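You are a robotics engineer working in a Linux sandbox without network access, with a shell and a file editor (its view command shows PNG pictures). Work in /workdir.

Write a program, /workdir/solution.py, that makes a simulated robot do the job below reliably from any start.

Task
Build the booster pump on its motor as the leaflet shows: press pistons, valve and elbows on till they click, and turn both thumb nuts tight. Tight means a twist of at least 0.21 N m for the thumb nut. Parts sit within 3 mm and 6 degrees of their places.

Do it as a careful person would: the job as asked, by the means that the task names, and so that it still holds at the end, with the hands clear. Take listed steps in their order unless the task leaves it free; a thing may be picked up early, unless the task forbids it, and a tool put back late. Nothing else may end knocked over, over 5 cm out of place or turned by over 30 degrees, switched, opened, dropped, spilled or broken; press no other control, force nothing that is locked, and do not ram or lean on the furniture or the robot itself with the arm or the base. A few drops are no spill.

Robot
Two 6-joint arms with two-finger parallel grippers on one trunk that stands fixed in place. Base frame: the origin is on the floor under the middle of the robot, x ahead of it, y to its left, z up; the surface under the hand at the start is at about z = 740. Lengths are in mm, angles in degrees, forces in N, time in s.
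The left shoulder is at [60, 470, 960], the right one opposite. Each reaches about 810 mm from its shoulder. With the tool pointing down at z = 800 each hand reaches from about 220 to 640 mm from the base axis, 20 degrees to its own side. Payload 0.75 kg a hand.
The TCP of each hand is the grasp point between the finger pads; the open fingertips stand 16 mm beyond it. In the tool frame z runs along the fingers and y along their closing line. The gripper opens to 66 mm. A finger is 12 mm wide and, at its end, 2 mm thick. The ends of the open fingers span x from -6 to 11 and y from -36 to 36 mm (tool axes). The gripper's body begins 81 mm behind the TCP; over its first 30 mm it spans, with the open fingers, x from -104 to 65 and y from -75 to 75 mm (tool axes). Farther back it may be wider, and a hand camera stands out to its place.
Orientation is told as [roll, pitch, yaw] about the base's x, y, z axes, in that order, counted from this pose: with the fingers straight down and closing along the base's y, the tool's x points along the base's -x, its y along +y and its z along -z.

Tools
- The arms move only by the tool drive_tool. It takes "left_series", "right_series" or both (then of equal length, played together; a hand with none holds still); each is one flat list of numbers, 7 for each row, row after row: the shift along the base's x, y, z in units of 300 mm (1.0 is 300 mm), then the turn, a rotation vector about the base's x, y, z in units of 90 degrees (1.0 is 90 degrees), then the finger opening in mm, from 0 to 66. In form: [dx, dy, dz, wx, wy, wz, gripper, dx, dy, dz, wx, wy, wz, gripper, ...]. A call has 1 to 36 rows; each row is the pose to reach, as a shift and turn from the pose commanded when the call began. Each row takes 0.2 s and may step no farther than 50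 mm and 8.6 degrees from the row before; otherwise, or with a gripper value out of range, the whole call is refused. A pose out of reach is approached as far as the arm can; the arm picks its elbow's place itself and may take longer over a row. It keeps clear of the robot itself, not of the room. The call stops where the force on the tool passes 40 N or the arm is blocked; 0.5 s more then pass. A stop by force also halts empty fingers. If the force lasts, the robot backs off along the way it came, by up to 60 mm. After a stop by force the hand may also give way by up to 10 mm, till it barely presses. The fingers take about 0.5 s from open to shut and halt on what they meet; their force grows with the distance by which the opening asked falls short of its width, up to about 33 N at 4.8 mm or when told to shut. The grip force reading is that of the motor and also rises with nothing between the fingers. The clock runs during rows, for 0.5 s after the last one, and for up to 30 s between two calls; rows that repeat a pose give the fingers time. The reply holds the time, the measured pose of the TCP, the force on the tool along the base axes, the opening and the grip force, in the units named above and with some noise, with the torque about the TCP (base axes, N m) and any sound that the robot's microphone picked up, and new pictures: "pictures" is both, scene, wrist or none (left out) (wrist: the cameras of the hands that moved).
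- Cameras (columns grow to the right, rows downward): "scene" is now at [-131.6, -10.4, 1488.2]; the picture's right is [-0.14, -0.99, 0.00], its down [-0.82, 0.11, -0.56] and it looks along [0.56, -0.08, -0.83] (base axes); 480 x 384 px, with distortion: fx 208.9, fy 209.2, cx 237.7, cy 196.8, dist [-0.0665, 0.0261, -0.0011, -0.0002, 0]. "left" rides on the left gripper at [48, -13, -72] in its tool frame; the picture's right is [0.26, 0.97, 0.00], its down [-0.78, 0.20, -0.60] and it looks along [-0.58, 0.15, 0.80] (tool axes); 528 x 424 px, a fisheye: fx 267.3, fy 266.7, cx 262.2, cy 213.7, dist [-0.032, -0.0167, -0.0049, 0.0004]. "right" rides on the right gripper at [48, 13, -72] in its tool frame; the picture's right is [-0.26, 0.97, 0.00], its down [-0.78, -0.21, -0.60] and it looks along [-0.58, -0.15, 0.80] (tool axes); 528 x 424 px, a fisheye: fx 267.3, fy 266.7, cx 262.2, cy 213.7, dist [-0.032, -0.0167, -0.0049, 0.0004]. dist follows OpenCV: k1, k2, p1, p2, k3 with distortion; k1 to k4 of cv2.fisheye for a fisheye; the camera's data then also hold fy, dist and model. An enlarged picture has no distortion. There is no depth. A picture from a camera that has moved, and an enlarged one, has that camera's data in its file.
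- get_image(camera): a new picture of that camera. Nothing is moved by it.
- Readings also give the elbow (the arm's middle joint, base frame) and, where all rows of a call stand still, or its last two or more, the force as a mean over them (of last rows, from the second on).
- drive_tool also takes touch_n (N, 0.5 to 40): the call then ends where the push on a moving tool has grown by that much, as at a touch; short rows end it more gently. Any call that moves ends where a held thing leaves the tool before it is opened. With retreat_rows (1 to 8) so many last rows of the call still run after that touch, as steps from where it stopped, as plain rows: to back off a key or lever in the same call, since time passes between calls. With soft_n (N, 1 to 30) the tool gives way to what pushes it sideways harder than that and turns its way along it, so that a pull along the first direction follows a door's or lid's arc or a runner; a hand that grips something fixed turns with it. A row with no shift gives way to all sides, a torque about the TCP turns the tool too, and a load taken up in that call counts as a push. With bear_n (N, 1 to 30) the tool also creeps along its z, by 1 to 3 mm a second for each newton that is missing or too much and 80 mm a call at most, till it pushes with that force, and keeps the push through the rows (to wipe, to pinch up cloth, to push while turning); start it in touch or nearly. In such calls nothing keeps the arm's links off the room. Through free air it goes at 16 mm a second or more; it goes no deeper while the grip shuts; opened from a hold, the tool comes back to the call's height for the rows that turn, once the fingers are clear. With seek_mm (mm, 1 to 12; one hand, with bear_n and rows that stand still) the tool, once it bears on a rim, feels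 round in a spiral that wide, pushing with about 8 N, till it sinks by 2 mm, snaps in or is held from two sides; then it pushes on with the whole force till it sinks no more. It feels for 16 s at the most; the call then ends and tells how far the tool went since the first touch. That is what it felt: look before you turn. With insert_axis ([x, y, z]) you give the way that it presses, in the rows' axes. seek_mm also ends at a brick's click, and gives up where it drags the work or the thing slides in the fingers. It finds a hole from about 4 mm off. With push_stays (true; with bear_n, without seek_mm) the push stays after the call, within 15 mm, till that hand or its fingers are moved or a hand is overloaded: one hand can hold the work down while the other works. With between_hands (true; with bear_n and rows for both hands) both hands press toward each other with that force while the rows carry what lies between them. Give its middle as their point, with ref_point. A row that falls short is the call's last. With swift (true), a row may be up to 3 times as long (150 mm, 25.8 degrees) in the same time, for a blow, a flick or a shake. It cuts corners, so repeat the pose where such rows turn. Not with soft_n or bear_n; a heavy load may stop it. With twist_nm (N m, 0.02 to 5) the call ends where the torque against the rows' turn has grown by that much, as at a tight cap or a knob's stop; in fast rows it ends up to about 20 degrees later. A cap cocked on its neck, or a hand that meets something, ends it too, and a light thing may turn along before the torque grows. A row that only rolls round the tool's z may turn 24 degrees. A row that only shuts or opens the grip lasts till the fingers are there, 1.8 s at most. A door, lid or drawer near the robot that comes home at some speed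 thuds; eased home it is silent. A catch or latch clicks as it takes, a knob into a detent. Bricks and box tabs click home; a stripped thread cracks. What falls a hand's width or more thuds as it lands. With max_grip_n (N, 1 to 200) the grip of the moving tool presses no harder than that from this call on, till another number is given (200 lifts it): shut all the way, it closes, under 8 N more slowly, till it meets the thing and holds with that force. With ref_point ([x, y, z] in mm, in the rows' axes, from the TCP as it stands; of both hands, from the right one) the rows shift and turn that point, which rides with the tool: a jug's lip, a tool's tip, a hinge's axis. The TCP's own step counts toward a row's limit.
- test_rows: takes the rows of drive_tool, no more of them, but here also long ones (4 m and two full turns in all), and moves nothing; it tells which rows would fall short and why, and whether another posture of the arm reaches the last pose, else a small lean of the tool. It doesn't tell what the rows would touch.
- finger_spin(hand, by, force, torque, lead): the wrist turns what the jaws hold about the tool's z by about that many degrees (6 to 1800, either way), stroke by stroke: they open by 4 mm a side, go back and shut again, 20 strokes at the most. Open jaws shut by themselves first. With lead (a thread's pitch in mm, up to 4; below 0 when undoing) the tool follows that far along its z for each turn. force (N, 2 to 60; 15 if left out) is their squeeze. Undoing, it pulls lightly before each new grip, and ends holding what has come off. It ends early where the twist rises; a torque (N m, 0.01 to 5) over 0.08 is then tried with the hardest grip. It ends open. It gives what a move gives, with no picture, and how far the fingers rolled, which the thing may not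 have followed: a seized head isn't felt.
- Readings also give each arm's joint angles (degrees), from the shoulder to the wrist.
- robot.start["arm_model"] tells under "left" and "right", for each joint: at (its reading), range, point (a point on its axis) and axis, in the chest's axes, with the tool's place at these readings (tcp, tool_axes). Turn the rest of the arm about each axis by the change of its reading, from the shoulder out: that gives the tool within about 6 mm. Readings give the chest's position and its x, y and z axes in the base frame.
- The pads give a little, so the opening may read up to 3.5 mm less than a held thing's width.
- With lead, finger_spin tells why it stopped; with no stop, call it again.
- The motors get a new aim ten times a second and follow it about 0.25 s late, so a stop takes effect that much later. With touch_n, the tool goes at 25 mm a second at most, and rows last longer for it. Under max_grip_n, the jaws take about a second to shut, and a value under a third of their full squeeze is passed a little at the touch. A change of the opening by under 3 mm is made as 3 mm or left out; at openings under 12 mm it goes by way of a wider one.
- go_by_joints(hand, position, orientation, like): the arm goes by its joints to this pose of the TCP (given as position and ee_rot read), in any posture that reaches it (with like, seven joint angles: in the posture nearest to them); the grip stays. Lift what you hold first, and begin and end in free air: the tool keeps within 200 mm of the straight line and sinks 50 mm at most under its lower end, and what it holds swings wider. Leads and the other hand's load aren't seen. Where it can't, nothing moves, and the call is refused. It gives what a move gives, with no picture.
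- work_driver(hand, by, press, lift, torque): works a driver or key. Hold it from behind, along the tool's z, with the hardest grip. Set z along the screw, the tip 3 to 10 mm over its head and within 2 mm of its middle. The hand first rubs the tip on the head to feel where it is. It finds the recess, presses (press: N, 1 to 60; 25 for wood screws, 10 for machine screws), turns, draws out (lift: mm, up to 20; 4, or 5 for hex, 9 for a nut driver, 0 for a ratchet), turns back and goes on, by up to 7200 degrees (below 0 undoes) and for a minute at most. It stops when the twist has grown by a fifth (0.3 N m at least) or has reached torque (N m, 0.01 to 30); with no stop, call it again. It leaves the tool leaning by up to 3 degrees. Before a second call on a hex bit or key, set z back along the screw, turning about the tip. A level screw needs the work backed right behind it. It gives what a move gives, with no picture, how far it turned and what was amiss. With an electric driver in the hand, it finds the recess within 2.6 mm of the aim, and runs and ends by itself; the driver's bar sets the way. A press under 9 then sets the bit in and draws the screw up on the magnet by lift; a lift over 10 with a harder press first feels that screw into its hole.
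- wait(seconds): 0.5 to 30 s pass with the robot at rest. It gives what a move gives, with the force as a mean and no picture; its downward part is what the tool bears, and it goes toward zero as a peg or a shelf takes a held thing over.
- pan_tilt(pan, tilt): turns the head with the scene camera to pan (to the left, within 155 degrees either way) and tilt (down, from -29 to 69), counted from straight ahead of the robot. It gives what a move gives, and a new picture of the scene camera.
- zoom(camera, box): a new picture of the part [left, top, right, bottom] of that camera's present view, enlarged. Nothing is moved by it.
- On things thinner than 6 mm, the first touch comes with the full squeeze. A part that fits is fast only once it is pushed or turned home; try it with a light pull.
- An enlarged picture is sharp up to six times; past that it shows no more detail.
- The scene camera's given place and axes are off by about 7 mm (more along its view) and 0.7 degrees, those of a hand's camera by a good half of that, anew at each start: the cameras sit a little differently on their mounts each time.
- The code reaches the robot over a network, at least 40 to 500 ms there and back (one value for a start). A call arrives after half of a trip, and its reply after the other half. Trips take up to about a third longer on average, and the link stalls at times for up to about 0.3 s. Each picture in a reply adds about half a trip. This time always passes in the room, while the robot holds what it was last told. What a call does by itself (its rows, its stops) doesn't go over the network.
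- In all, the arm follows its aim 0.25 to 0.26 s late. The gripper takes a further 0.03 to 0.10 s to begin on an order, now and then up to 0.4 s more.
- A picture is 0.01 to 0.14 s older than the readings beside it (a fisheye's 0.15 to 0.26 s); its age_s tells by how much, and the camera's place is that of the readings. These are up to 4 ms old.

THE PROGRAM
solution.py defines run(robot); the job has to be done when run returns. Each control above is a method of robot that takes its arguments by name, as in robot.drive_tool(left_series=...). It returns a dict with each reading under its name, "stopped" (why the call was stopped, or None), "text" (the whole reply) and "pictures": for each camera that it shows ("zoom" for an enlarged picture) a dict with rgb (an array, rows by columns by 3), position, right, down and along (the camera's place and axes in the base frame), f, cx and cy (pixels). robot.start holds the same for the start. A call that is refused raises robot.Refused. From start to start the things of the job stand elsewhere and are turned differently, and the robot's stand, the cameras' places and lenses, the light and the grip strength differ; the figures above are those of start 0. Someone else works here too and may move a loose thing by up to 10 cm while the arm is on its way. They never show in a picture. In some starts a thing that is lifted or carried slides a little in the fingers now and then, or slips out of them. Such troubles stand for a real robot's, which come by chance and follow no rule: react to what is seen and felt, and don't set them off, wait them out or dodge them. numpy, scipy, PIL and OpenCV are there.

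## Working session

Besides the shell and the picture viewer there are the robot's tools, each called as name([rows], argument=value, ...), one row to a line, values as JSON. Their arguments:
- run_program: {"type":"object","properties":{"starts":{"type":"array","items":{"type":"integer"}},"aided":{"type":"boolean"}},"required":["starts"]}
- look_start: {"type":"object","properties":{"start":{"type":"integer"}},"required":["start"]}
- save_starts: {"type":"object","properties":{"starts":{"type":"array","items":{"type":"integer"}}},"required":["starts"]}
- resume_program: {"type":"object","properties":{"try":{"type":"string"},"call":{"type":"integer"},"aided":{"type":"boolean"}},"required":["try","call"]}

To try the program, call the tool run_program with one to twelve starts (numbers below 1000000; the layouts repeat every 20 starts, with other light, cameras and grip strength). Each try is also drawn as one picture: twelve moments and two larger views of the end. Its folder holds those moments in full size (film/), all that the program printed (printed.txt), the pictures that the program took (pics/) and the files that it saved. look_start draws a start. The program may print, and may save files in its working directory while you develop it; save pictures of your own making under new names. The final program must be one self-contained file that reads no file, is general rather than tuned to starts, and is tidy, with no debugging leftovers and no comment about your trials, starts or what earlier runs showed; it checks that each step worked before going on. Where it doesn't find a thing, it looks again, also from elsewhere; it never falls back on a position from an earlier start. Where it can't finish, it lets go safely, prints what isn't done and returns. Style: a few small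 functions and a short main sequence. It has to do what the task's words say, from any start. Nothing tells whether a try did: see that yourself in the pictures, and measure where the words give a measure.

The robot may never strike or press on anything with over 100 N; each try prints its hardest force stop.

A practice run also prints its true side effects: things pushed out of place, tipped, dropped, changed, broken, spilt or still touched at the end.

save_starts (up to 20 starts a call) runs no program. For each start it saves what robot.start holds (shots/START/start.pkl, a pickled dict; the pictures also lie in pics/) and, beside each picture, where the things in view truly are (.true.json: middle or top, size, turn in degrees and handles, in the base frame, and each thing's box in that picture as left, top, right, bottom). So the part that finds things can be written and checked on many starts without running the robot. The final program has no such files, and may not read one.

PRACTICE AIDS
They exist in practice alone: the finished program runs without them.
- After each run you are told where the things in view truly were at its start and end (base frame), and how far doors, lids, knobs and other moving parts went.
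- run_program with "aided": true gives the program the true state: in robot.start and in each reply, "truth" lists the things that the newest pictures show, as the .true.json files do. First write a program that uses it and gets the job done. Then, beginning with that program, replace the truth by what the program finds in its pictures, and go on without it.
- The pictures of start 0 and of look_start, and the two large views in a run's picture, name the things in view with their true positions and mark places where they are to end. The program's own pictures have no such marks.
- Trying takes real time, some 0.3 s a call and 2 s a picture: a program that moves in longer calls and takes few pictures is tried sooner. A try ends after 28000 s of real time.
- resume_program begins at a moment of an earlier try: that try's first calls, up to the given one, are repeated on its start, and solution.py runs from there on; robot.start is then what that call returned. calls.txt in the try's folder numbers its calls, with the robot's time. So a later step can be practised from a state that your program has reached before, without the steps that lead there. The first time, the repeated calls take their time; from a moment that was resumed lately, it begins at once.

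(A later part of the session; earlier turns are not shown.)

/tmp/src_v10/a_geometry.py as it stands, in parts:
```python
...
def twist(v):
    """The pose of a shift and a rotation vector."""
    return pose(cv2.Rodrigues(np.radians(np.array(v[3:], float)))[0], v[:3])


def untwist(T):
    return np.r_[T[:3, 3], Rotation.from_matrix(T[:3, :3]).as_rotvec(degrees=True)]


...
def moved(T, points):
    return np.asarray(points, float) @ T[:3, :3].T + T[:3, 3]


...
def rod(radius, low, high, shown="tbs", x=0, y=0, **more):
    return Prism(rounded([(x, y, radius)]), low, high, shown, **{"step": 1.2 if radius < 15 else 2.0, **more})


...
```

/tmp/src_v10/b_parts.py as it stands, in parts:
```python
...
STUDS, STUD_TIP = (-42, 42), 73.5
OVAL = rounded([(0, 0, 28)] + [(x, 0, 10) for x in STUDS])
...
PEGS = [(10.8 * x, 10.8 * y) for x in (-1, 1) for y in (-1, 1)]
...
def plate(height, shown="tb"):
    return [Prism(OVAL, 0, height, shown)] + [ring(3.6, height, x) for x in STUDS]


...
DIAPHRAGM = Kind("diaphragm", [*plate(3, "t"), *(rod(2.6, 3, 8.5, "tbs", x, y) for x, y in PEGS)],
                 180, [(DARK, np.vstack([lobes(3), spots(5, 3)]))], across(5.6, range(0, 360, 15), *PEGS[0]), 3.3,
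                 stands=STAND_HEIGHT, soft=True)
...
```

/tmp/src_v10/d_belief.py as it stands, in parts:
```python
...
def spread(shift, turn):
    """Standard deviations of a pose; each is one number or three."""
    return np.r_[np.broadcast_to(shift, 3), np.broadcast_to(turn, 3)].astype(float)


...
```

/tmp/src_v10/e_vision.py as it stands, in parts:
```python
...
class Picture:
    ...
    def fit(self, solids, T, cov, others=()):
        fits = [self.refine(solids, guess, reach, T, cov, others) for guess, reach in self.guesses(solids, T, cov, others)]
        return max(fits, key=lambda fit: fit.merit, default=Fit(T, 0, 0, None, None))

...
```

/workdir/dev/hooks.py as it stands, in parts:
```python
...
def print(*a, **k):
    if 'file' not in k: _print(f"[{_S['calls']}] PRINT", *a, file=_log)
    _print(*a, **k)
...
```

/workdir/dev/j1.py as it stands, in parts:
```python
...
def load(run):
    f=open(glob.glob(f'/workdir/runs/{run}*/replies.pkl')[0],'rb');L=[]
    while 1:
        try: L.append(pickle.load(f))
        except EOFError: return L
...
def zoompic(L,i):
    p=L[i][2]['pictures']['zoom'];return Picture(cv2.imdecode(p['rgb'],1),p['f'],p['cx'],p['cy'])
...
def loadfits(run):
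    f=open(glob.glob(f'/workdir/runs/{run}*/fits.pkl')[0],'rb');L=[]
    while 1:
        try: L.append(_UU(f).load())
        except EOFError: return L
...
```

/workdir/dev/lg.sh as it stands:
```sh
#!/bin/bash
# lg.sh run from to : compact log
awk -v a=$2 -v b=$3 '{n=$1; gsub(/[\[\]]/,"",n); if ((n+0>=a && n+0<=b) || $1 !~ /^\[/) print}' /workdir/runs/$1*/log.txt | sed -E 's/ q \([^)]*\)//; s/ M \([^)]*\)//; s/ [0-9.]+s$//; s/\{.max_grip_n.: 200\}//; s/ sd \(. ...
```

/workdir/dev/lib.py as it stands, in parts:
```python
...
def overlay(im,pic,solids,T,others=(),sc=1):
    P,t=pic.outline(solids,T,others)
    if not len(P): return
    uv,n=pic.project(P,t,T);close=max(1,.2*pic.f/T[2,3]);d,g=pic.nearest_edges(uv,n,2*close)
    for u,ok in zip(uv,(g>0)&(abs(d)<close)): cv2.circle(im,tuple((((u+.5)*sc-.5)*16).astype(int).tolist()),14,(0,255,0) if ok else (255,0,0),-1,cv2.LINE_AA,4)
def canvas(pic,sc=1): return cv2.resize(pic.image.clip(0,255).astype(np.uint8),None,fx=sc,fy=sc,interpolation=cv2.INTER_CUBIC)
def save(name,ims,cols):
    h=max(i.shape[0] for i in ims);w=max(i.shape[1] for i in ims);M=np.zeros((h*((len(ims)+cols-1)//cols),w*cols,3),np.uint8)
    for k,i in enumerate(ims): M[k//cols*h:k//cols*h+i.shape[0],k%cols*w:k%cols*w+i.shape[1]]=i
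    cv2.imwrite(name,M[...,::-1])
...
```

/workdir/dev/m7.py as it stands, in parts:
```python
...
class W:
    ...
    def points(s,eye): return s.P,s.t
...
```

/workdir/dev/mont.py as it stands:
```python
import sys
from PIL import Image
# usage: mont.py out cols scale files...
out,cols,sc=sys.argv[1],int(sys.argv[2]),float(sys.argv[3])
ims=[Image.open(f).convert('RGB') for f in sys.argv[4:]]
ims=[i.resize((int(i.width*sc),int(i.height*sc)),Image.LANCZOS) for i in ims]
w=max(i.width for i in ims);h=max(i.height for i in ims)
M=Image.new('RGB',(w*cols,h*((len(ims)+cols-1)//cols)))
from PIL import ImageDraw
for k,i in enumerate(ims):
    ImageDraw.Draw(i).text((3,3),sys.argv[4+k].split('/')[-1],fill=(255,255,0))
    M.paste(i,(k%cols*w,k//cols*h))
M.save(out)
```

```bash
cd /workdir; bash dev/lg.sh 044_start147 205 300 190 | head -170
```

```text
[205]   fit p204 left  diaphragm     ok  sh 0.72 me 0.71 n 154 d (-0.6 0.7 0.5 -1.9 0.4 1.0)
[205]   fit p204 left  motor         ok  sh 0.72 me 0.70 n 385 d (0.5 -1.1 0.5 -0.1 0.1 0.1)
[205]   fit p205 right diaphragm     ok  sh 0.70 me 0.66 n 232 d (1.2 -0.4 -0.1 0.6 0.5 -0.9)
[205]   fit p205 right motor         BAD sh 0.57 me 0.49 n 187 d (-0.5 1.7 0.2 0.0 -0.0 -0.3)
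[206] L t293 diaphragm to (471.2 13.5 931.9) err (0.5 -0.2 12.2) rot (-0.8 -0.9 0.3) F (-3.9 4.6 -1.5) M 0.0 g 4.7 
[207] L t294 diaphragm to (471.2 13.5 931.9) err (0.0 -1.3 1.4) rot (-0.6 -0.2 0.2) F (-0.2 0.9 1.2) M 0.03 g 4.7 
[207] -- measure
[209]   fit p208 left  diaphragm     ok  sh 0.59 me 0.59 n 153 d (-0.2 0.0 -0.0 -0.0 -0.1 -0.0)
[209]   fit p208 left  motor         ok  sh 0.77 me 0.73 n 376 d (-0.8 1.1 0.0 0.1 -0.0 0.1)
[209]   fit p209 right diaphragm     BAD sh 0.32 me 0.28 n 239 d (-0.8 0.3 -0.9 0.0 0.0 -0.0)
[209]   fit p209 right motor         ok  sh 0.69 me 0.62 n 197 d (-0.9 1.6 0.3 0.1 -0.1 0.0)
[209] -- enter
[210] L t295 diaphragm to (470.8 14.3 928.4) err (-0.1 1.1 0.2) rot (0.5 -0.1 -0.2) F (-1.0 1.3 0.6) M -0.01 g 4.7 
[211] L t296 diaphragm to (470.8 14.3 926.9) err (-0.1 1.0 -2.2) rot (0.6 0.3 0.1) F (-3.1 2.7 0.5) M 0.01 g 4.7 
[212] L t297 diaphragm to (470.8 14.3 922.3) err (0.8 0.3 2.0) rot (0.4 0.2 0.0) F (-3.4 3.4 1.5) M 0.02 g 4.7 
[213] L t298 diaphragm to (470.8 14.3 921.7) err (1.1 -0.4 2.7) rot (0.2 0.2 0.1) F (-1.4 1.5 4.6) M 0.04 g 4.7 
[214] L t299 diaphragm to (470.8 14.3 923.0) err (1.1 -0.4 1.4) rot (0.2 0.2 0.1) F (-1.4 2.6 5.7) M -0.04 g 4.7 
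[215] L t300 diaphragm to (470.8 14.3 923.8) err (-0.6 0.3 -1.4) rot (0.5 0.7 0.0) F (-2.8 2.4 1.8) M -0.01 g 4.7 
[216] L t301 diaphragm to (470.8 14.3 919.9) err (-0.5 -0.6 0.2) rot (0.6 0.6 -0.3) F (0.1 -0.7 5.7) M 0.01 g 4.5 
[217] L t302 diaphragm to (470.8 14.3 919.4) err (-0.5 -0.6 0.5) rot (0.6 0.6 -0.3) F (-1.5 1.3 5.0) M -0.06 g 4.5 
[218] L t302 diaphragm to (470.8 14.3 918.9) err (-0.5 -0.8 0.7) rot (0.5 0.5 -0.3) F (-0.5 -0.5 9.6) M -0.03 g 4.5 
[218] -- press
[218] -- measure
[220]   fit p219 left  diaphragm     ok  sh 0.58 me 0.56 n 143 d (0.5 0.3 0.2 -4.5 -3.8 -2.2)
[220]   fit p219 left  motor         ok  sh 0.75 me 0.75 n 354 d (0.4 -0.1 0.0 -0.1 -0.0 0.1)
[220]   fit p220 right diaphragm     ok  sh 0.54 me 0.52 n 224 d (0.2 -0.5 -0.3 -0.8 -0.8 0.5)
[220]   fit p220 right motor         ok  sh 0.85 me 0.84 n 165 d (-0.3 -0.2 -0.3 -0.0 0.1 -0.1)
[220] GUIDED False diaphragm (0.0 -0.8 -5.0 -4.7 -4.9 -2.1)
[221] L t304 tips (463.1 26.7 927.2) F (-0.4 0.5 0.3) M 0.02 g 4.7 
[221] -- line_up
[222] L t306 diaphragm to (470.7 14.3 939.9) err (-1.6 -0.4 -1.4) rot (0.4 0.1 0.2) F (-4.7 5.0 -1.1) M 0.0 g 4.7 
[222] -- measure
[224]   fit p223 left  diaphragm     ok  sh 0.63 me 0.62 n 145 d (0.1 0.9 0.3 -0.4 -1.8 0.3)
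[224]   fit p223 left  motor         ok  sh 0.75 me 0.75 n 359 d (-0.5 -0.0 0.4 -0.0 0.0 0.3)
[224]   fit p224 right diaphragm     ok  sh 0.71 me 0.70 n 233 d (0.5 -0.4 0.3 0.4 -0.2 0.2)
[224]   fit p224 right motor         ok  sh 0.83 me 0.80 n 190 d (-0.3 0.5 -0.1 -0.0 0.0 -0.3)
[225] L t308 diaphragm to (470.3 14.3 931.9) err (0.5 0.3 -7.2) rot (0.1 0.1 0.5) F (4.6 -4.9 2.2) M 0.02 g 4.5 
[226] L t309 diaphragm to (470.3 14.3 931.9) err (-0.4 0.7 -4.5) rot (0.0 0.5 0.1) F (1.0 -0.5 -2.6) M 0.01 g 4.5 
[227] L t310 diaphragm to (470.3 14.3 931.9) err (1.4 -1.7 2.7) rot (-0.9 -0.4 -0.3) F (4.8 -5.5 1.4) M -0.05 g 4.5 
[227] -- measure
[229]   fit p228 left  diaphragm     BAD sh 0.46 me 0.45 n 144 d (0.1 0.1 -0.1 -0.1 0.1 0.1)
[229]   fit p228 left  motor         ok  sh 0.65 me 0.64 n 370 d (0.4 -0.0 -0.7 0.0 -0.0 -0.1)
[229]   fit p229 right diaphragm     BAD sh 0.51 me 0.48 n 240 d (0.6 -0.7 -0.5 0.2 0.1 -0.0)
[229]   fit p229 right motor         ok  sh 0.81 me 0.81 n 197 d (0.0 0.1 -0.2 -0.1 0.0 -0.1)
[230]   fit p230 left  diaphragm     ok  sh 0.70 me 0.69 n 148 d (-0.0 -0.2 0.3 -0.9 1.4 0.5)
[230] -- enter
[231] L t313 diaphragm to (471.6 14.4 932.6) err (-1.0 2.2 -0.2) rot (-1.6 -0.7 0.3) F (-0.1 -0.7 -1.1) M 0.01 g 4.5 
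[232] L t314 diaphragm to (471.6 14.4 928.1) err (1.6 0.2 5.0) rot (-2.3 -1.4 -0.2) F (1.3 -1.6 0.8) M 0.0 g 4.5 
[233] L t314 diaphragm to (471.6 14.4 930.2) err (-1.2 0.9 1.4) rot (-1.8 -0.8 -0.1) F (-2.9 3.8 -1.0) M -0.02 g 4.5 
[234] L t315 diaphragm to (471.6 14.4 927.4) err (-0.6 0.0 0.9) rot (-1.9 -0.7 -0.1) F (-2.2 3.2 0.0) M -0.05 g 4.5 
[235] L t316 diaphragm to (471.6 14.4 925.8) err (0.4 -1.0 0.8) rot (-2.0 -0.8 -0.2) F (-1.5 2.4 0.0) M 0.0 g 4.5 
[236] L t317 diaphragm to (471.6 14.4 926.4) err (0.6 -0.8 -0.2) rot (-1.9 -0.9 -0.3) F (-1.0 1.7 1.4) M -0.07 g 4.5 
[237] L t318 diaphragm to (471.6 14.4 925.8) err (0.6 -0.8 0.3) rot (-1.8 -0.8 -0.2) F (0.3 -0.1 1.4) M -0.02 g 4.5 
[238] L t319 diaphragm to (471.6 14.4 925.8) err (-1.8 1.9 -0.6) rot (-1.1 -0.2 0.2) F (-4.3 4.0 -0.3) M -0.04 g 4.5 
[239] L t320 diaphragm to (471.6 14.4 925.0) err (1.0 -0.8 1.0) rot (-1.7 -0.9 0.3) F (-1.3 1.8 0.6) M 0.0 g 4.5 
[240] L t320 diaphragm to (471.6 14.4 925.6) err (0.3 -0.1 -0.6) rot (-1.5 -1.0 -0.3) F (-1.8 1.1 1.3) M -0.05 g 4.5 
[241] L t321 diaphragm to (471.6 14.4 922.6) err (0.3 0.0 2.4) rot (-1.4 -0.9 -0.1) F (0.7 -2.7 7.5) M -0.03 g 4.5 
[242] L t322 diaphragm to (471.6 14.4 926.0) err (-0.5 0.6 -1.1) rot (-1.2 -0.6 0.2) F (1.3 -2.4 1.3) M -0.05 g 4.7 
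[243] L t323 diaphragm to (471.6 14.4 922.4) err (1.1 -0.9 2.7) rot (-1.7 -1.1 0.3) F (-2.1 3.8 2.3) M 0.03 g 4.7 
[244] L t324 diaphragm to (471.6 14.4 924.8) err (0.6 -0.6 0.2) rot (-1.4 -1.0 -0.0) F (-0.3 0.2 4.0) M -0.01 g 4.7 
[245] L t325 diaphragm to (471.6 14.4 924.7) err (0.5 -0.6 0.3) rot (-1.4 -1.0 -0.0) F (2.2 -2.6 4.9) M -0.04 g 4.5 
[246] L t326 diaphragm to (471.6 14.4 924.7) err (-1.3 -0.1 -2.0) rot (-1.2 -0.7 -0.2) F (1.4 -1.8 5.4) M -0.02 g 4.7 
[246] -- press
[246] GUIDED False diaphragm (0.0 -0.0 -2.2 -1.0 1.0 -0.2)
[247] L t327 tips (463.3 28.1 931.0) F (-2.7 3.9 -1.2) M 0.01 g 4.7 
[247] -- line_up
[248] L t328 diaphragm to (470.4 14.4 939.9) err (1.7 -0.4 0.2) rot (0.1 -0.1 0.6) F (-4.3 4.7 -1.8) M 0.01 g 4.7 
[248] -- measure
[250]   fit p249 left  diaphragm     BAD sh 0.35 me 0.34 n 145 d (0.3 -0.6 0.3 -0.3 2.1 -0.2)
[250]   fit p249 left  motor         ok  sh 0.70 me 0.69 n 375 d (-0.2 0.2 1.0 0.0 0.0 -0.1)
[250]   fit p250 right diaphragm     BAD sh 0.22 me 0.20 n 234 d (1.0 -0.5 0.2 0.1 -0.9 -2.8)
[250]   fit p250 right motor         ok  sh 0.75 me 0.75 n 186 d (-0.0 -0.0 0.1 -0.0 0.0 0.1)
[251]   fit p251 left  diaphragm     BAD sh 0.47 me 0.46 n 136 d (1.3 -0.5 1.1 -3.8 0.5 -1.2)
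[252]   fit p252 left  diaphragm     ok  sh 0.85 me 0.83 n 137 d (1.2 -1.2 4.0 -19.3 -0.9 -1.6)
[253] L t333 diaphragm to (470.4 14.5 931.9) err (-22.4 19.5 -18.3) rot (0.9 0.8 0.5) F (-1.3 2.0 -0.1) M -0.02 g 4.7 
[254] L t334 diaphragm to (470.4 14.5 931.9) err (-0.9 0.2 9.9) rot (-5.7 -5.8 0.7) F (-1.6 0.7 0.4) M -0.02 g 4.7 
[255] L t335 diaphragm to (470.4 14.5 931.9) err (0.8 0.4 -1.5) rot (-5.0 -5.5 1.0) F (-1.2 0.6 0.3) M 0.02 g 4.7 
[256] L t336 diaphragm to (470.4 14.5 931.9) err (-1.8 2.3 -9.5) rot (-4.3 -4.6 0.6) F (2.8 -2.8 2.0) M 0.05 g 4.7 
[257] L t336 diaphragm to (470.4 14.5 931.9) err (0.5 -1.3 6.0) rot (-6.1 -5.9 0.3) F (-0.9 0.9 -1.3) M 0.01 g 4.7 
[257] -- measure
[259]   fit p258 left  diaphragm     BAD sh 0.12 me 0.11 n 136 d (0.1 -0.1 -0.0 0.0 0.1 -0.0)
[259]   fit p258 left  motor         ok  sh 0.69 me 0.65 n 289 d (1.2 -1.5 1.1 0.1 0.1 -0.0)
[259]   fit p259 right diaphragm     BAD sh 0.33 me 0.30 n 239 d (1.2 -0.5 0.3 -3.9 0.3 -0.2)
[259]   fit p259 right motor         ok  sh 0.74 me 0.74 n 175 d (-0.0 -0.1 -0.0 -0.0 0.0 -0.0)
[260]   fit p260 left  diaphragm     ok  sh 0.58 me 0.56 n 121 d (1.4 0.2 1.2 -3.0 1.2 -1.4)
[260] -- enter
[261] STOPPED stopped in row 1 (left hand): the held thing left the tool; the commanded pose is now the measured one
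[261] TEXT stopped in row 1 (left hand): the held thing left the tool; the commanded pose is now the measured one
[261] PRINT Trouble: the diaphragm slipped out of the fingers.
[261] -- stand_back
[261] -- let_go
[262] L t341 diaphragm to (470.9 15.1 934.9) err (-2.9 0.9 -11.7) rot (-6.3 -6.8 0.3) F (-1.1 1.1 0.2) M 0.03 g 10.1 
[263] L t342 Fingers to (457.7 30.2 962.1) err (-10.5 13.1 -27.8) rot (3.6 2.9 0.2) F (1.1 -0.9 -1.5) M 0.03 g 10.1 
[264] L t343 Fingers to (447.2 43.2 944.9) err (-4.3 3.8 -9.6) rot (1.0 1.0 0.2) F (0.7 -0.4 -1.5) M 0.04 g 10.1 
[265] L t344 Fingers to (442.9 47.0 944.9) err (-7.1 6.7 -4.8) rot (1.6 1.8 -0.2) F (-0.3 -0.4 0.0) M 0.03 g 10.1 
[266] L t350 Fingers to (380.0 470.0 990.0) err (2.8 -2.5 7.7) rot (-0.6 0.7 -0.7) F (3.4 -0.6 0.0) M 0.02 g 65.9 
[267] R t354 Fingers to (380.0 -470.0 990.0) err (-0.4 -1.2 3.2) rot (-0.2 -0.1 -0.5) F (1.7 0.1 0.5) M -0.04 g 66.1 
[268] L t358 Fingers to (332.8 142.3 1027.7) err (0.5 1.2 -3.3) rot (-0.1 -0.1 -0.3) F (0.3 0.5 1.7) M -0.01 g 65.9 
[269]   fit p269 left  motor         BAD sh 0.68 me 0.67 n 477 d (-0.1 0.6 0.4 0.0 -0.1 0.1)
[270]   fit p270 left  motor         ok  sh 0.69 me 0.68 n 477 d (-0.3 0.7 0.6 -0.0 -0.1 0.1)
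[271] R t364 Fingers to (338.6 -111.2 1027.6) err (-1.9 -0.2 -3.8) rot (0.0 0.2 0.3) F (-1.4 -1.9 -0.7) M 0.0 g 66.1 
[271] -- measure
[273]   fit p272 right diaphragm     ok  sh 0.57 me 0.56 n 227 d (0.1 -0.4 -4.3 0.2 0.0 -0.2)
[273]   fit p272 right motor         ok  sh 0.65 me 0.64 n 345 d (0.6 0.6 0.1 0.0 -0.1 -0.0)
[273]   fit p273 left  diaphragm     ok  sh 0.55 me 0.54 n 277 d (-0.0 -0.1 0.0 0.0 0.1 0.0)
[273]   fit p273 left  motor         ok  sh 0.59 me 0.58 n 392 d (0.3 0.1 -0.1 -0.0 0.0 0.0)
[273] paint 0.21
[273] paint 0.54
[273] SEAT diaphragm 1 None
[273] -- measure
[275]   fit p274 right diaphragm     BAD sh 0.52 me 0.50 n 95 d (-0.0 -0.1 -33.7 5.4 3.4 -1.1)
[275]   fit p274 right motor         ok  sh 0.63 me 0.63 n 312 d (0.0 0.1 -0.1 0.0 -0.0 -0.0)
[275]   fit p275 left  diaphragm     ok  sh 0.52 me 0.50 n 211 d (-0.4 -0.7 -30.1 0.2 0.2 -0.2)
[275]   fit p275 left  motor         ok  sh 0.58 me 0.58 n 349 d (0.1 -0.0 -0.0 0.0 0.0 0.0)
[275] paint 0.57
[275] SEAT diaphragm 26.75 None
[275] -- recover
[276] L t371 Fingers to (380.0 470.0 990.0) err (0.1 -0.3 3.4) rot (0.3 -0.4 0.2) F (2.9 -0.1 -0.1) M -0.01 g 65.9 
[277] R t375 Fingers to (380.0 -470.0 990.0) err (0.9 -2.0 3.6) rot (-0.3 -0.4 -0.4) F (3.0 0.6 0.2) M 0.0 g 66.1 
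[285]   search p285 diaphragm tilt 0 0.49/0.54(504 -228 758) 0.48/0.53(515 -231 745)
[294]   search p294 diaphragm tilt 0 0.51/0.56(505 -229 756) 0.50/0.55(508 -230 752)
[295] R t391 Fingers to (345.9 -299.9 1003.0) err (-0.3 -0.7 -2.1) rot (-0.3 0.2 -0.4) F (-1.4 0.2 -0.6) M 0.02 g 66.1 
```

```bash
cd /workdir; ls runs/044_start156 | grep -v fit_ | head -30; python3 dev/mont.py /tmp/m1.png 2 0.8 runs/044_start156/fit_0477.jpg runs/044_start156/fit_0478.jpg runs/044_start147/fit_0272.jpg runs/044_start147/fit_0273.jpg; cat dev/lib.py | head -30; cat dev/build.py
```

```text
calls.txt
film
film.png
fits.pkl
log.txt
pics
printed.txt
replies.pkl
solution.py
state_0.pkl
state_1.pkl
state_10.pkl
state_2.pkl
state_3.pkl
state_4.pkl
state_5.pkl
state_6.pkl
state_7.pkl
state_8.pkl
state_9.pkl
import glob,pickle,json,sys,time,os
from PIL import Image
for _f in sorted(glob.glob('/workdir/src/*.py')): exec(compile(open(_f).read(),_f,'exec'))
np.set_printoptions(precision=2,suppress=True,linewidth=200)
def loadpic(f):
    f=f.rsplit('.',1)[0];p=json.load(open(f+'.json'));p['rgb']=np.array(Image.open(f+'.png').convert('RGB'));return p
def overlay(im,pic,solids,T,others=(),sc=1):
    P,t=pic.outline(solids,T,others)
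    if not len(P): return
    uv,n=pic.project(P,t,T);close=max(1,.2*pic.f/T[2,3]);d,g=pic.nearest_edges(uv,n,2*close)
    for u,ok in zip(uv,(g>0)&(abs(d)<close)): cv2.circle(im,tuple((((u+.5)*sc-.5)*16).astype(int).tolist()),14,(0,255,0) if ok else (255,0,0),-1,cv2.LINE_AA,4)
def canvas(pic,sc=1): return cv2.resize(pic.image.clip(0,255).astype(np.uint8),None,fx=sc,fy=sc,interpolation=cv2.INTER_CUBIC)
def save(name,ims,cols):
    h=max(i.shape[0] for i in ims);w=max(i.shape[1] for i in ims);M=np.zeros((h*((len(ims)+cols-1)//cols),w*cols,3),np.uint8)
    for k,i in enumerate(ims): M[k//cols*h:k//cols*h+i.shape[0],k%cols*w:k%cols*w+i.shape[1]]=i
    cv2.imwrite(name,M[...,::-1])
KINDS=[MOTOR,BEARING,WOBBLE,HOUSING,DIAPHRAGM,PISTON,VALVE_PLATE,VALVE,GASKET,HEAD,NUT,ELBOW]
def truths(n): return json.load(open(f'/workdir/shots/{n%20}/pics/000_scene.true.json'))['things']
"""python3 dev/build.py final | dev [cfg python] [extra file]"""
import glob,sys
s=''.join(open(f).read().rstrip('\n')+'\n\n\n' for f in sorted(glob.glob('/workdir/src/*.py'))).rstrip('\n')+'\n'
if sys.argv[1]=='dev':
    s+=open('/workdir/dev/hooks.py').read().replace('#CFG','CFG.update(%s)'%(sys.argv[2] if len(sys.argv)>2 else ''))
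    for f in sys.argv[3:]: s+=open(f).read()
compile(s,'solution.py','exec');open('/workdir/solution.py','w').write(s)
```

View /tmp/m1.png

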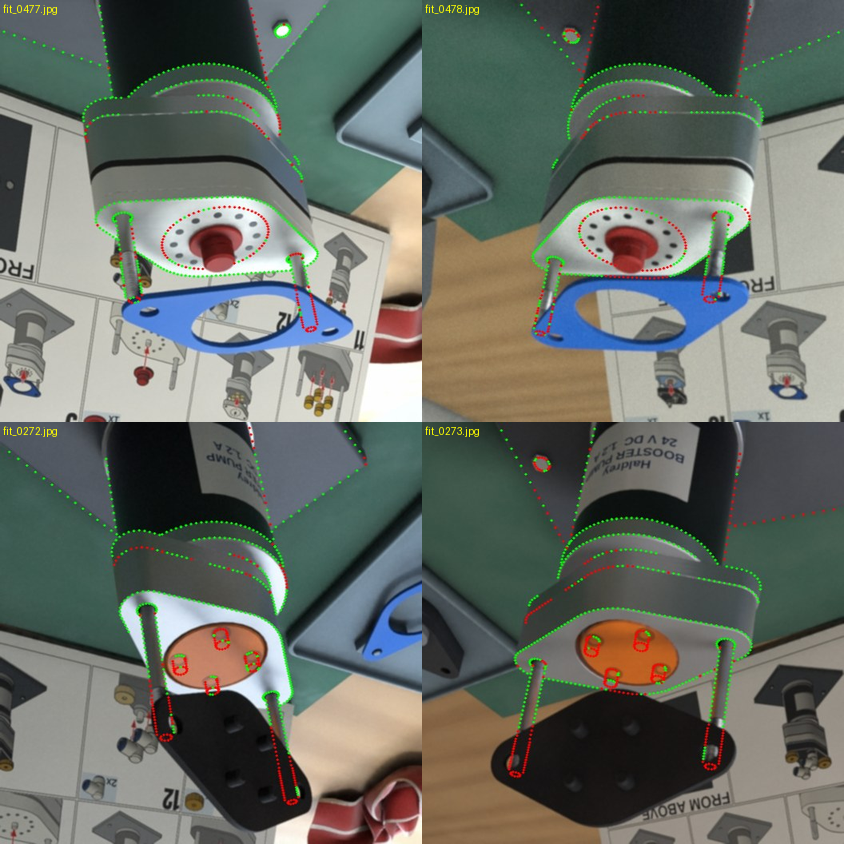

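```bash
cd /workdir; cat > /tmp/d1.py <<'E'
from j1 import *
old=DIAPHRAGM.solids
models={'old':old,
 'tb+bs8':[*plate(3),*(rod(2.85,3,8,"bs",x,y) for x,y in PEGS)],
 'tb+s8':[*plate(3),*(rod(2.85,3,8,"s",x,y) for x,y in PEGS)],
 'tb+tbs8':[*plate(3),*(rod(2.85,3,8,"tbs",x,y) for x,y in PEGS)],
 'tb+old':[*plate(3),*(rod(2.6,3,8.5,"tbs",x,y) for x,y in PEGS)]}
res={k:[] for k in models}
for run in ('044_start147','044_start150','044_start152','044_start144','044_start157','044_start159'):
    L=load(run);fs=[f for f in loadfits(run) if f[1] is DIAPHRAGM][:9]
    for n,k,T,sh,others in fs:
        if 'zoom' not in L[n][2].get('pictures',{}): continue
        pic=zoompic(L,n);s=f'{run[-3:]} p{n} z{T[2,3]:.0f} '
        for name,m in models.items():
            f=pic.fit(m,T,np.diag(spread(1.2,2)**2),others);d=untwist(inv(T)@f.T)
            s+=f' | {f.share:.2f} {d[0]:4.1f} {d[1]:4.1f} {d[2]:4.1f}';res[name].append(f.share)
        print(s)
    del L
print({k:round(np.mean(v),3) for k,v in res.items()})
E
dev/py /tmp/d1.py
```

```text
147 p10 z867  | 0.00  0.0  0.0  0.0 | 0.00  0.0  0.0  0.0 | 0.00  0.0  0.0  0.0 | 0.00  0.0  0.0  0.0 | 0.00  0.0  0.0  0.0
147 p172 z137  | 0.70  0.0  0.1  0.2 | 0.71 -0.1 -0.1 -0.1 | 0.76 -0.1 -0.1 -0.2 | 0.66 -0.1  0.0  0.0 | 0.69  0.0  0.1  0.2
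147 p174 z112  | 0.59  0.0  0.0  0.0 | 0.82 -0.7 -2.0 -1.2 | 0.67 -0.2 -0.3 -0.4 | 0.75 -0.7 -2.0 -1.1 | 0.56  0.0  0.0  0.0
147 p180 z103  | 0.78  0.1 -1.1  0.2 | 0.87  0.1 -1.1  0.2 | 0.91  0.1 -1.1  0.2 | 0.82  0.1 -1.1  0.2 | 0.81  0.2 -1.2  0.2
147 p187 z103  | 0.71  0.6  0.7  0.3 | 0.87  0.2 -1.0 -0.2 | 0.66  0.7  0.5  0.1 | 0.85  0.2 -1.1 -0.3 | 0.68 -0.1 -0.2 -0.0
147 p188 z302  | 0.70  0.5 -0.3 -0.4 | 0.89  0.4 -0.2 -0.3 | 0.91  0.4 -0.2 -0.3 | 0.83  0.4 -0.2 -0.3 | 0.72  0.6 -0.4 -0.4
147 p190 z103  | 0.69  0.6  0.8  0.2 | 0.85  0.2 -0.8 -0.3 | 0.67  0.7  0.5 -0.0 | 0.85  0.2 -0.9 -0.3 | 0.80  0.3 -0.9 -0.3
147 p191 z302  | 0.69  0.3 -0.2 -0.3 | 0.84  0.2 -0.1 -0.1 | 0.88  0.3 -0.2 -0.1 | 0.78  0.2 -0.1 -0.0 | 0.68  0.5 -0.3 -0.3
147 p204 z102  | 0.65  0.1  0.3  0.3 | 0.66 -0.9 -0.6 -0.1 | 0.63  0.1 -0.2  0.0 | 0.64 -0.9 -0.6 -0.1 | 0.65 -0.5 -1.1 -1.3
150 p10 z862  | 0.00  0.0  0.0  0.0 | 0.00  0.0  0.0  0.0 | 0.00  0.0  0.0  0.0 | 0.00  0.0  0.0  0.0 | 0.00  0.0  0.0  0.0
150 p202 z144  | 0.66  0.0 -0.3  0.3 | 0.74 -0.1  1.9 -1.6 | 0.71 -0.0  0.0 -0.1 | 0.71 -0.1  2.0 -1.6 | 0.64  0.0 -0.3  0.4
150 p204 z124  | 0.55 -0.0 -0.1  0.1 | 0.54 -0.1  0.1 -0.1 | 0.81 -0.0  3.0 -1.6 | 0.71 -0.2  2.7 -1.6 | 0.50 -0.0  0.0  0.0
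150 p211 z116  | 0.54 -0.0 -0.2  0.1 | 0.82  0.0  3.0 -1.1 | 0.85 -0.0  3.0 -1.1 | 0.73  0.0  3.0 -1.1 | 0.49  0.0 -0.1  0.1
150 p217 z115  | 0.56 -0.0 -0.2  0.1 | 0.76 -0.2  3.3 -1.2 | 0.53  0.0 -0.0 -0.0 | 0.44  0.1  0.1 -0.1 | 0.49 -0.0 -0.2  0.2
150 p218 z300  | 0.75  0.3  0.2  0.2 | 0.84  0.4  0.2  0.3 | 0.87  0.3  0.2  0.3 | 0.77  0.4  0.2  0.3 | 0.76  0.2  0.1  0.2
150 p221 z300  | 0.73  0.1  0.1  0.1 | 0.86  0.2  0.1  0.2 | 0.91  0.2  0.1  0.2 | 0.79  0.2  0.1  0.2 | 0.73  0.1  0.0  0.1
150 p239 z117  | 0.53 -0.1 -0.9  0.7 | 0.84 -0.0  2.3 -0.6 | 0.83 -0.1  2.3 -0.6 | 0.80 -0.0  2.3 -0.6 | 0.45 -0.1 -0.9  0.7
150 p240 z299  | 0.72  0.1  0.1  0.1 | 0.85  0.1  0.1  0.1 | 0.90  0.1  0.0  0.1 | 0.80  0.1  0.1  0.1 | 0.74 -0.0 -0.0  0.0
152 p8 z920  | 0.00  0.0  0.0  0.0 | 0.00  0.0  0.0  0.0 | 0.00  0.0  0.0  0.0 | 0.00  0.0  0.0  0.0 | 0.00  0.0  0.0  0.0
152 p238 z105  | 0.72  0.0  0.1  0.1 | 0.83 -0.1  0.1  0.1 | 0.84 -0.1  0.0  0.0 | 0.78 -0.1  0.1  0.1 | 0.71  0.0  0.0  0.0
152 p240 z97  | 0.74 -0.0  0.1  0.0 | 0.81  0.0  0.0  0.0 | 0.85  0.0 -0.0 -0.0 | 0.74  0.0  0.0  0.0 | 0.74 -0.0  0.0  0.0
152 p246 z94  | 0.76 -0.0  0.2  0.1 | 0.76  0.1 -0.6 -0.2 | 0.81  0.1 -0.7 -0.2 | 0.72 -0.2  0.0  0.0 | 0.70 -0.0  0.2  0.1
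152 p256 z94  | 0.75 -0.1 -0.0 -0.0 | 0.83  0.2 -0.1  0.0 | 0.85  0.2 -0.0  0.0 | 0.76  0.2 -0.0  0.0 | 0.72  0.3 -0.0  0.0
152 p257 z299  | 0.70 -0.8 -0.1  0.3 | 0.78  0.1 -0.0 -0.0 | 0.81  0.1 -0.0 -0.0 | 0.74  0.1 -0.0 -0.0 | 0.71  0.4  0.0 -0.2
152 p262 z94  | 0.74 -0.1 -0.2 -0.1 | 0.82  0.1 -0.3 -0.1 | 0.86  0.2 -0.2 -0.1 | 0.77  0.1 -0.3 -0.1 | 0.72  0.2 -0.3 -0.1
152 p263 z300  | 0.70 -1.1 -0.2  0.4 | 0.75 -0.3 -0.1  0.1 | 0.79 -0.3 -0.1  0.1 | 0.72 -0.3 -0.1  0.1 | 0.68 -0.2 -0.1  0.0
152 p278 z94  | 0.69 -0.1 -0.0 -0.0 | 0.77  0.1 -0.0  0.0 | 0.82  0.1 -0.0  0.0 | 0.74  0.1 -0.1 -0.0 | 0.70  0.2  0.0  0.0
144 p10 z901  | 0.00  0.0 -0.0  0.0 | 0.00  0.0 -0.0  0.0 | 0.00  0.0 -0.0  0.0 | 0.00  0.0 -0.0  0.0 | 0.00  0.0 -0.0  0.0
144 p192 z130  | 0.70  0.0  0.1  0.1 | 0.83 -0.1 -1.0 -0.7 | 0.88 -0.1 -1.0 -0.7 | 0.77 -0.1 -1.0 -0.7 | 0.75  0.1 -1.2 -1.2
144 p194 z116  | 0.68  0.0 -0.1 -0.1 | 0.81 -0.0 -1.6 -0.7 | 0.87 -0.0 -1.6 -0.8 | 0.74  0.0 -1.6 -0.7 | 0.69 -0.1 -1.6 -0.7
144 p200 z108  | 0.85  0.2 -0.5 -0.3 | 0.87  0.2 -0.7 -0.4 | 0.91  0.2 -0.7 -0.4 | 0.85  0.2 -0.7 -0.4 | 0.88  0.2 -0.7 -0.4
144 p201 z109  | 0.80  0.1 -0.2 -0.1 | 0.86  0.1 -0.4 -0.2 | 0.89  0.1 -0.4 -0.2 | 0.84  0.1 -0.4 -0.2 | 0.84  0.1 -0.4 -0.2
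144 p204 z109  | 0.88  0.0 -0.1 -0.1 | 0.90 -0.0 -0.1 -0.0 | 0.92 -0.0 -0.1 -0.0 | 0.88 -0.0 -0.1 -0.1 | 0.89 -0.0 -0.1 -0.1
144 p223 z125  | 0.74  0.0  0.0  0.0 | 0.93  0.1  0.0  0.0 | 0.94  0.1  0.0  0.0 | 0.89  0.0  0.1  0.1 | 0.77  0.0 -0.0 -0.0
144 p225 z114  | 0.82 -0.0  0.0  0.0 | 0.88  0.0 -0.1 -0.0 | 0.90  0.1 -0.1 -0.0 | 0.84  0.0 -0.0 -0.0 | 0.81 -0.0 -0.1 -0.0
144 p230 z107  | 0.85 -0.1  0.1  0.0 | 0.88 -0.2  0.2  0.2 | 0.87 -0.1 -0.0  0.0 | 0.86 -0.2  0.2  0.2 | 0.82 -0.1 -0.1 -0.0
157 p10 z892  | 0.00 -0.0  0.0 -0.0 | 0.00 -0.0  0.0 -0.0 | 0.00 -0.0  0.0 -0.0 | 0.00 -0.0  0.0 -0.0 | 0.00 -0.0  0.0 -0.0
157 p218 z129  | 0.69  0.0  0.0 -0.0 | 0.87 -0.0 -0.0  0.0 | 0.89 -0.0 -0.0  0.0 | 0.80 -0.0 -0.0  0.1 | 0.72 -0.0 -0.0 -0.0
157 p220 z117  | 0.70 -0.0 -0.1  0.0 | 0.88 -0.0 -0.0  0.0 | 0.89 -0.0 -0.0  0.0 | 0.83 -0.0 -0.1  0.0 | 0.70 -0.0 -0.0 -0.0
157 p229 z109  | 0.90  0.0 -0.0  0.0 | 0.97  0.1  0.0  0.0 | 0.97  0.1 -0.0  0.1 | 0.94  0.1  0.0  0.0 | 0.89  0.0 -0.0  0.1
157 p237 z109  | 0.85  0.0  0.0 -0.0 | 0.88  0.0 -0.1  0.1 | 0.88  0.0 -0.0  0.1 | 0.83  0.1 -0.1  0.3 | 0.83  0.0 -0.0  0.1
157 p238 z291  | 0.80  0.0  0.2 -0.1 | 0.77  0.1  0.3 -0.2 | 0.80  0.0  0.3 -0.2 | 0.76  0.0  0.1 -0.0 | 0.73  0.0  0.2 -0.1
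157 p240 z109  | 0.88  0.0  0.0 -0.0 | 0.88  0.1 -0.0  0.1 | 0.88  0.0 -0.1  0.1 | 0.84  0.1 -0.1  0.3 | 0.83  0.0 -0.1  0.1
157 p241 z294  | 0.81  0.2  0.1 -0.1 | 0.77  0.2  0.2 -0.1 | 0.78  0.2  0.3 -0.1 | 0.72  0.2  0.0  0.1 | 0.72  0.2  0.2 -0.1
157 p249 z109  | 0.74 -0.1 -1.1  0.6 | 0.82  0.0  0.0  0.0 | 0.83  0.0 -0.0  0.1 | 0.79  0.1 -0.1  0.3 | 0.78  0.0 -0.0  0.1
159 p14 z879  | 0.00  0.0 -0.0  0.0 | 0.00  0.0 -0.0  0.0 | 0.00  0.0 -0.0  0.0 | 0.00  0.0 -0.0  0.0 | 0.00  0.0 -0.0  0.0
159 p203 z134  | 0.74 -0.1 -0.1  0.2 | 0.89 -0.1 -0.1  0.2 | 0.90 -0.1 -0.1  0.2 | 0.83 -0.1 -0.1  0.2 | 0.74 -0.1 -0.1  0.2
159 p205 z116  | 0.75 -0.0 -0.0  0.0 | 0.89 -0.0  0.0 -0.0 | 0.89 -0.0  0.0 -0.0 | 0.84 -0.0 -0.0  0.0 | 0.74 -0.0 -0.0  0.0
159 p210 z110  | 0.88  0.0 -0.0  0.1 | 0.91  0.1  0.0  0.1 | 0.94  0.1 -0.0  0.2 | 0.91  0.1  0.0  0.1 | 0.89  0.1  0.0  0.1
159 p218 z109  | 0.79 -0.1 -0.2  0.3 | 0.80 -0.2  0.8  0.1 | 0.72  0.0 -0.1 -0.3 | 0.73 -0.1  0.0  0.3 | 0.73  0.0 -0.2  0.2
159 p219 z296  | 0.75 -0.6 -0.3  0.2 | 0.77 -0.5 -0.2  0.3 | 0.83 -0.6 -0.3  0.3 | 0.77 -0.5 -0.2  0.3 | 0.75 -0.5 -0.2  0.2
159 p221 z110  | 0.83 -0.1 -0.2  0.3 | 0.86 -0.1 -0.2  0.5 | 0.88 -0.1 -0.2  0.4 | 0.84 -0.1 -0.3  0.5 | 0.86 -0.1 -0.2  0.3
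159 p222 z297  | 0.78 -0.5 -0.3  0.2 | 0.80 -0.5 -0.3  0.3 | 0.82 -0.6 -0.3  0.4 | 0.78 -0.6 -0.3  0.4 | 0.76 -0.4 -0.2  0.3
159 p229 z110  | 0.73  0.0  0.0  0.0 | 0.83  0.1  0.1  0.1 | 0.84  0.1  0.0  0.2 | 0.82  0.1  0.0  0.2 | 0.80  0.0  0.1  0.0
{'old': np.float64(0.653), 'tb+bs8': np.float64(0.735), 'tb+s8': np.float64(0.742), 'tb+tbs8': np.float64(0.697), 'tb+old': np.float64(0.647)}
```

```bash
cd /workdir; cat > /tmp/d2.py <<'E'
from j1 import *
class FarRim(Prism):
    def edges(self, eye):
        far = np.cross(self.tangents, eye - self.points)[:, 2] > 0
        return self.points[far], self.tangents[far]
old=DIAPHRAGM.solids
models={'old':old,
 'tb+bs8':[*plate(3),*(rod(2.85,3,8,"bs",x,y) for x,y in PEGS)],
 'tb+s8':[*plate(3),*(rod(2.85,3,8,"s",x,y) for x,y in PEGS)],
 'fb+bs8':[*plate(3,"b"),FarRim(OVAL,3,3,"t"),*(rod(2.85,3,8,"bs",x,y) for x,y in PEGS)],
 'fb+s8':[*plate(3,"b"),FarRim(OVAL,3,3,"t"),*(rod(2.85,3,8,"s",x,y) for x,y in PEGS)]}
res={k:[] for k in models};dev={k:[] for k in models};rnd=np.random.default_rng(1)
for run in ('044_start147','044_start150','044_start152','044_start144','044_start157','044_start159'):
    L=load(run);fs=[f for f in loadfits(run) if f[1] is DIAPHRAGM][1:13:2]
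    for n,k,T,sh,others in fs:
        if 'zoom' not in L[n][2].get('pictures',{}): continue
        pic=zoompic(L,n);s=f'{run[-3:]} p{n} z{T[2,3]:.0f} '
        ref=max((pic.fit(models[m],T,np.diag(spread(3,4)**2),others) for m in ('tb+bs8','tb+s8','fb+bs8','fb+s8')),key=lambda f:f.share).T
        starts=[ref@twist(rnd.normal(size=6)*spread(1.3,2.3)) for _ in range(4)]
        for name,m in models.items():
            fits=[pic.fit(m,S,np.diag(spread(1.3,2.3)**2),others) for S in starts]
            ds=[max(norm(moved(f.T,[[x,0,0] for x in STUDS])[:,:2]/moved(f.T,[[x,0,0] for x in STUDS])[:,2:]-moved(ref,[[x,0,0] for x in STUDS])[:,:2]/moved(ref,[[x,0,0] for x in STUDS])[:,2:],axis=1)*ref[2,3]) for f in fits]
            s+=f' | {np.mean([f.share for f in fits]):.2f} {np.mean(ds):4.1f} {max(ds):4.1f}';res[name]+=[f.share for f in fits];dev[name]+=ds
        print(s,flush=True)
    del L
print({k:(round(np.mean(v),3),round(np.mean(dev[k]),2),round(np.mean(np.array(dev[k])>.6),2)) for k,v in res.items()})
E
time dev/py /tmp/d2.py
```

```text
147 p172 z137  | 0.76  0.5  1.0 | 0.83  0.2  0.3 | 0.85  0.4  0.9 | 0.85  0.0  0.0 | 0.91  0.0  0.0
147 p180 z103  | 0.72  0.8  3.0 | 0.87  0.0  0.1 | 0.92  0.0  0.1 | 0.83  0.1  0.2 | 0.89  0.1  0.2
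147 p188 z302  | 0.70  0.1  0.1 | 0.90  0.1  0.1 | 0.91  0.1  0.1 | 0.82  0.2  0.2 | 0.87  0.2  0.2
147 p191 z302  | 0.68  0.2  0.2 | 0.84  0.1  0.1 | 0.88  0.1  0.1 | 0.83  0.1  0.2 | 0.88  0.1  0.2
147 p205 z302  | 0.68  0.1  0.1 | 0.88  0.1  0.1 | 0.90  0.1  0.1 | 0.83  0.2  0.2 | 0.88  0.2  0.2
147 p219 z103  | 0.58  1.7  3.5 | 0.65  0.7  1.7 | 0.70  0.6  1.5 | 0.67  0.7  2.6 | 0.70  0.2  0.6
150 p202 z144  | 0.68  0.2  0.2 | 0.77  0.1  0.2 | 0.81  0.1  0.1 | 0.76  0.0  0.1 | 0.83  0.0  0.1
150 p211 z116  | 0.62  0.8  1.4 | 0.74  0.5  1.8 | 0.78  0.5  1.8 | 0.80  0.1  0.1 | 0.87  0.1  0.1
150 p218 z300  | 0.74  0.1  0.1 | 0.84  0.0  0.0 | 0.84  0.6  2.4 | 0.80  0.2  0.2 | 0.85  0.2  0.2
150 p239 z117  | 0.48  1.7  1.9 | 0.81  0.1  0.2 | 0.83  0.1  0.2 | 0.79  0.1  0.1 | 0.85  0.1  0.1
150 p242 z117  | 0.63  0.9  1.9 | 0.79  0.1  0.1 | 0.84  0.1  0.1 | 0.79  0.0  0.1 | 0.88  0.0  0.1
150 p257 z117  | 0.54  1.6  1.8 | 0.74  0.5  1.7 | 0.76  0.5  1.7 | 0.81  0.1  0.1 | 0.85  0.1  0.1
152 p238 z105  | 0.73  0.1  0.1 | 0.83  0.0  0.0 | 0.85  0.0  0.0 | 0.79  0.2  0.2 | 0.81  0.2  0.2
152 p246 z94  | 0.76  0.4  0.5 | 0.77  0.6  0.6 | 0.80  0.6  0.6 | 0.78  0.3  0.5 | 0.85  0.3  0.5
152 p257 z299  | 0.71  0.4  0.5 | 0.80  0.1  0.3 | 0.83  0.1  0.2 | 0.80  0.0  0.0 | 0.85  0.0  0.0
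152 p263 z300  | 0.70  0.5  0.5 | 0.75  0.0  0.0 | 0.79  0.0  0.0 | 0.77  0.0  0.0 | 0.83  0.0  0.0
152 p279 z301  | 0.71  0.5  0.5 | 0.78  0.0  0.0 | 0.81  0.0  0.0 | 0.78  0.0  0.0 | 0.82  0.0  0.0
152 p282 z302  | 0.71  0.1  0.1 | 0.80  0.1  0.2 | 0.83  0.1  0.2 | 0.79  0.3  0.3 | 0.82  0.3  0.3
144 p192 z130  | 0.75  0.4  0.4 | 0.77  0.5  1.9 | 0.88  0.0  0.1 | 0.81  0.1  0.1 | 0.87  0.1  0.1
144 p200 z108  | 0.79  0.5  1.8 | 0.89  0.1  0.1 | 0.93  0.1  0.1 | 0.89  0.1  0.1 | 0.95  0.1  0.1
144 p204 z109  | 0.81  0.8  2.8 | 0.83  0.5  1.9 | 0.86  0.5  2.0 | 0.89  0.1  0.1 | 0.94  0.1  0.1
144 p225 z114  | 0.81  0.2  0.3 | 0.88  0.2  0.3 | 0.90  0.2  0.3 | 0.88  0.1  0.2 | 0.92  0.1  0.2
144 p239 z107  | 0.79  0.4  0.5 | 0.85  0.3  0.4 | 0.87  0.4  0.5 | 0.85  0.1  0.4 | 0.89  0.1  0.3
144 p242 z107  | 0.77  1.0  2.7 | 0.87  0.3  0.7 | 0.89  0.4  0.7 | 0.85  0.1  0.1 | 0.87  0.2  0.6
157 p218 z129  | 0.71  0.1  0.1 | 0.86  0.0  0.0 | 0.88  0.0  0.0 | 0.85  0.1  0.1 | 0.88  0.1  0.1
157 p229 z109  | 0.89  0.3  0.4 | 0.96  0.1  0.2 | 0.96  0.1  0.3 | 0.90  0.4  0.5 | 0.93  0.4  0.6
157 p238 z291  | 0.79  0.3  0.4 | 0.77  0.2  0.2 | 0.81  0.2  0.3 | 0.73  1.1  2.4 | 0.79  1.1  2.4
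157 p241 z294  | 0.82  0.7  0.8 | 0.77  0.8  1.0 | 0.78  0.8  1.0 | 0.79  0.7  1.1 | 0.80  0.9  1.3
157 p250 z298  | 0.77  0.5  0.7 | 0.69  0.6  0.8 | 0.74  0.6  0.6 | 0.75  0.7  2.3 | 0.76  0.9  2.3
157 p255 z312  | 0.66  0.4  0.4 | 0.76  0.4  0.4 | 0.81  0.4  0.4 | 0.70  0.4  0.8 | 0.73  0.5  1.0
159 p203 z134  | 0.74  0.1  0.1 | 0.89  0.0  0.0 | 0.90  0.0  0.0 | 0.86  0.1  0.1 | 0.87  0.1  0.1
159 p210 z110  | 0.86  0.5  1.4 | 0.93  0.2  0.3 | 0.94  0.3  0.7 | 0.85  0.5  0.9 | 0.86  0.7  1.0
159 p219 z296  | 0.75  0.3  0.3 | 0.76  0.3  0.3 | 0.81  0.3  0.3 | 0.78  0.0  0.1 | 0.86  0.1  0.2
159 p222 z297  | 0.79  0.2  0.3 | 0.80  0.3  0.3 | 0.83  0.3  0.3 | 0.79  0.1  0.1 | 0.84  0.1  0.1
159 p230 z301  | 0.75  0.3  0.3 | 0.76  0.4  0.4 | 0.79  0.3  0.4 | 0.81  0.1  0.1 | 0.88  0.1  0.1
159 p235 z314  | 0.66  0.1  0.2 | 0.79  0.1  0.1 | 0.81  0.1  0.1 | 0.78  0.1  0.1 | 0.80  0.1  0.1
{'old': (np.float64(0.723), np.float64(0.49), np.float64(0.19)), 'tb+bs8': (np.float64(0.812), np.float64(0.24), np.float64(0.1)), 'tb+s8': (np.float64(0.842), np.float64(0.25), np.float64(0.13)), 'fb+bs8': (np.float64(0.807), np.float64(0.21), np.float64(0.08)), 'fb+s8': (np.float64(0.851), np.float64(0.22), np.float64(0.07))}
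real	1m38.872s
user	1m38.791s
sys	0m0.252s
```

```bash
cd /workdir; cat > /tmp/d3.py <<'E'
from j1 import *
class FarRim(Prism):
    def edges(self, eye):
        far = np.cross(self.tangents, eye - self.points)[:, 2] > 0
        return self.points[far], self.tangents[far]
M=[[*plate(3),*(rod(2.85,3,8,"s",x,y) for x,y in PEGS)],[*plate(3,"b"),FarRim(OVAL,3,3,"t"),*(rod(2.85,3,8,"s",x,y) for x,y in PEGS)]]
ims=[]
for run,p in (('044_start157',238),('044_start157',250),('044_start150',211),('044_start159',210)):
    L=load(run);n,k,T,sh,others=[f for f in loadfits(run) if f[1] is DIAPHRAGM and f[0]==p][0];pic=zoompic(L,n)
    g=lambda:(255*(canvas(pic,1)/255.)**.55).astype(np.uint8)
    ims.append(g())
    for m in M:
        f=pic.fit(m,T,np.diag(spread(2,3)**2),others);im=g();overlay(im,pic,m,f.T,others);ims.append(im)
save('/tmp/m1.png',ims,3)
E
dev/py /tmp/d3.py; python3 -c "
from PIL import Image;print(Image.open('/tmp/m1.png').size)"
```

```text
(1584, 2112)
```

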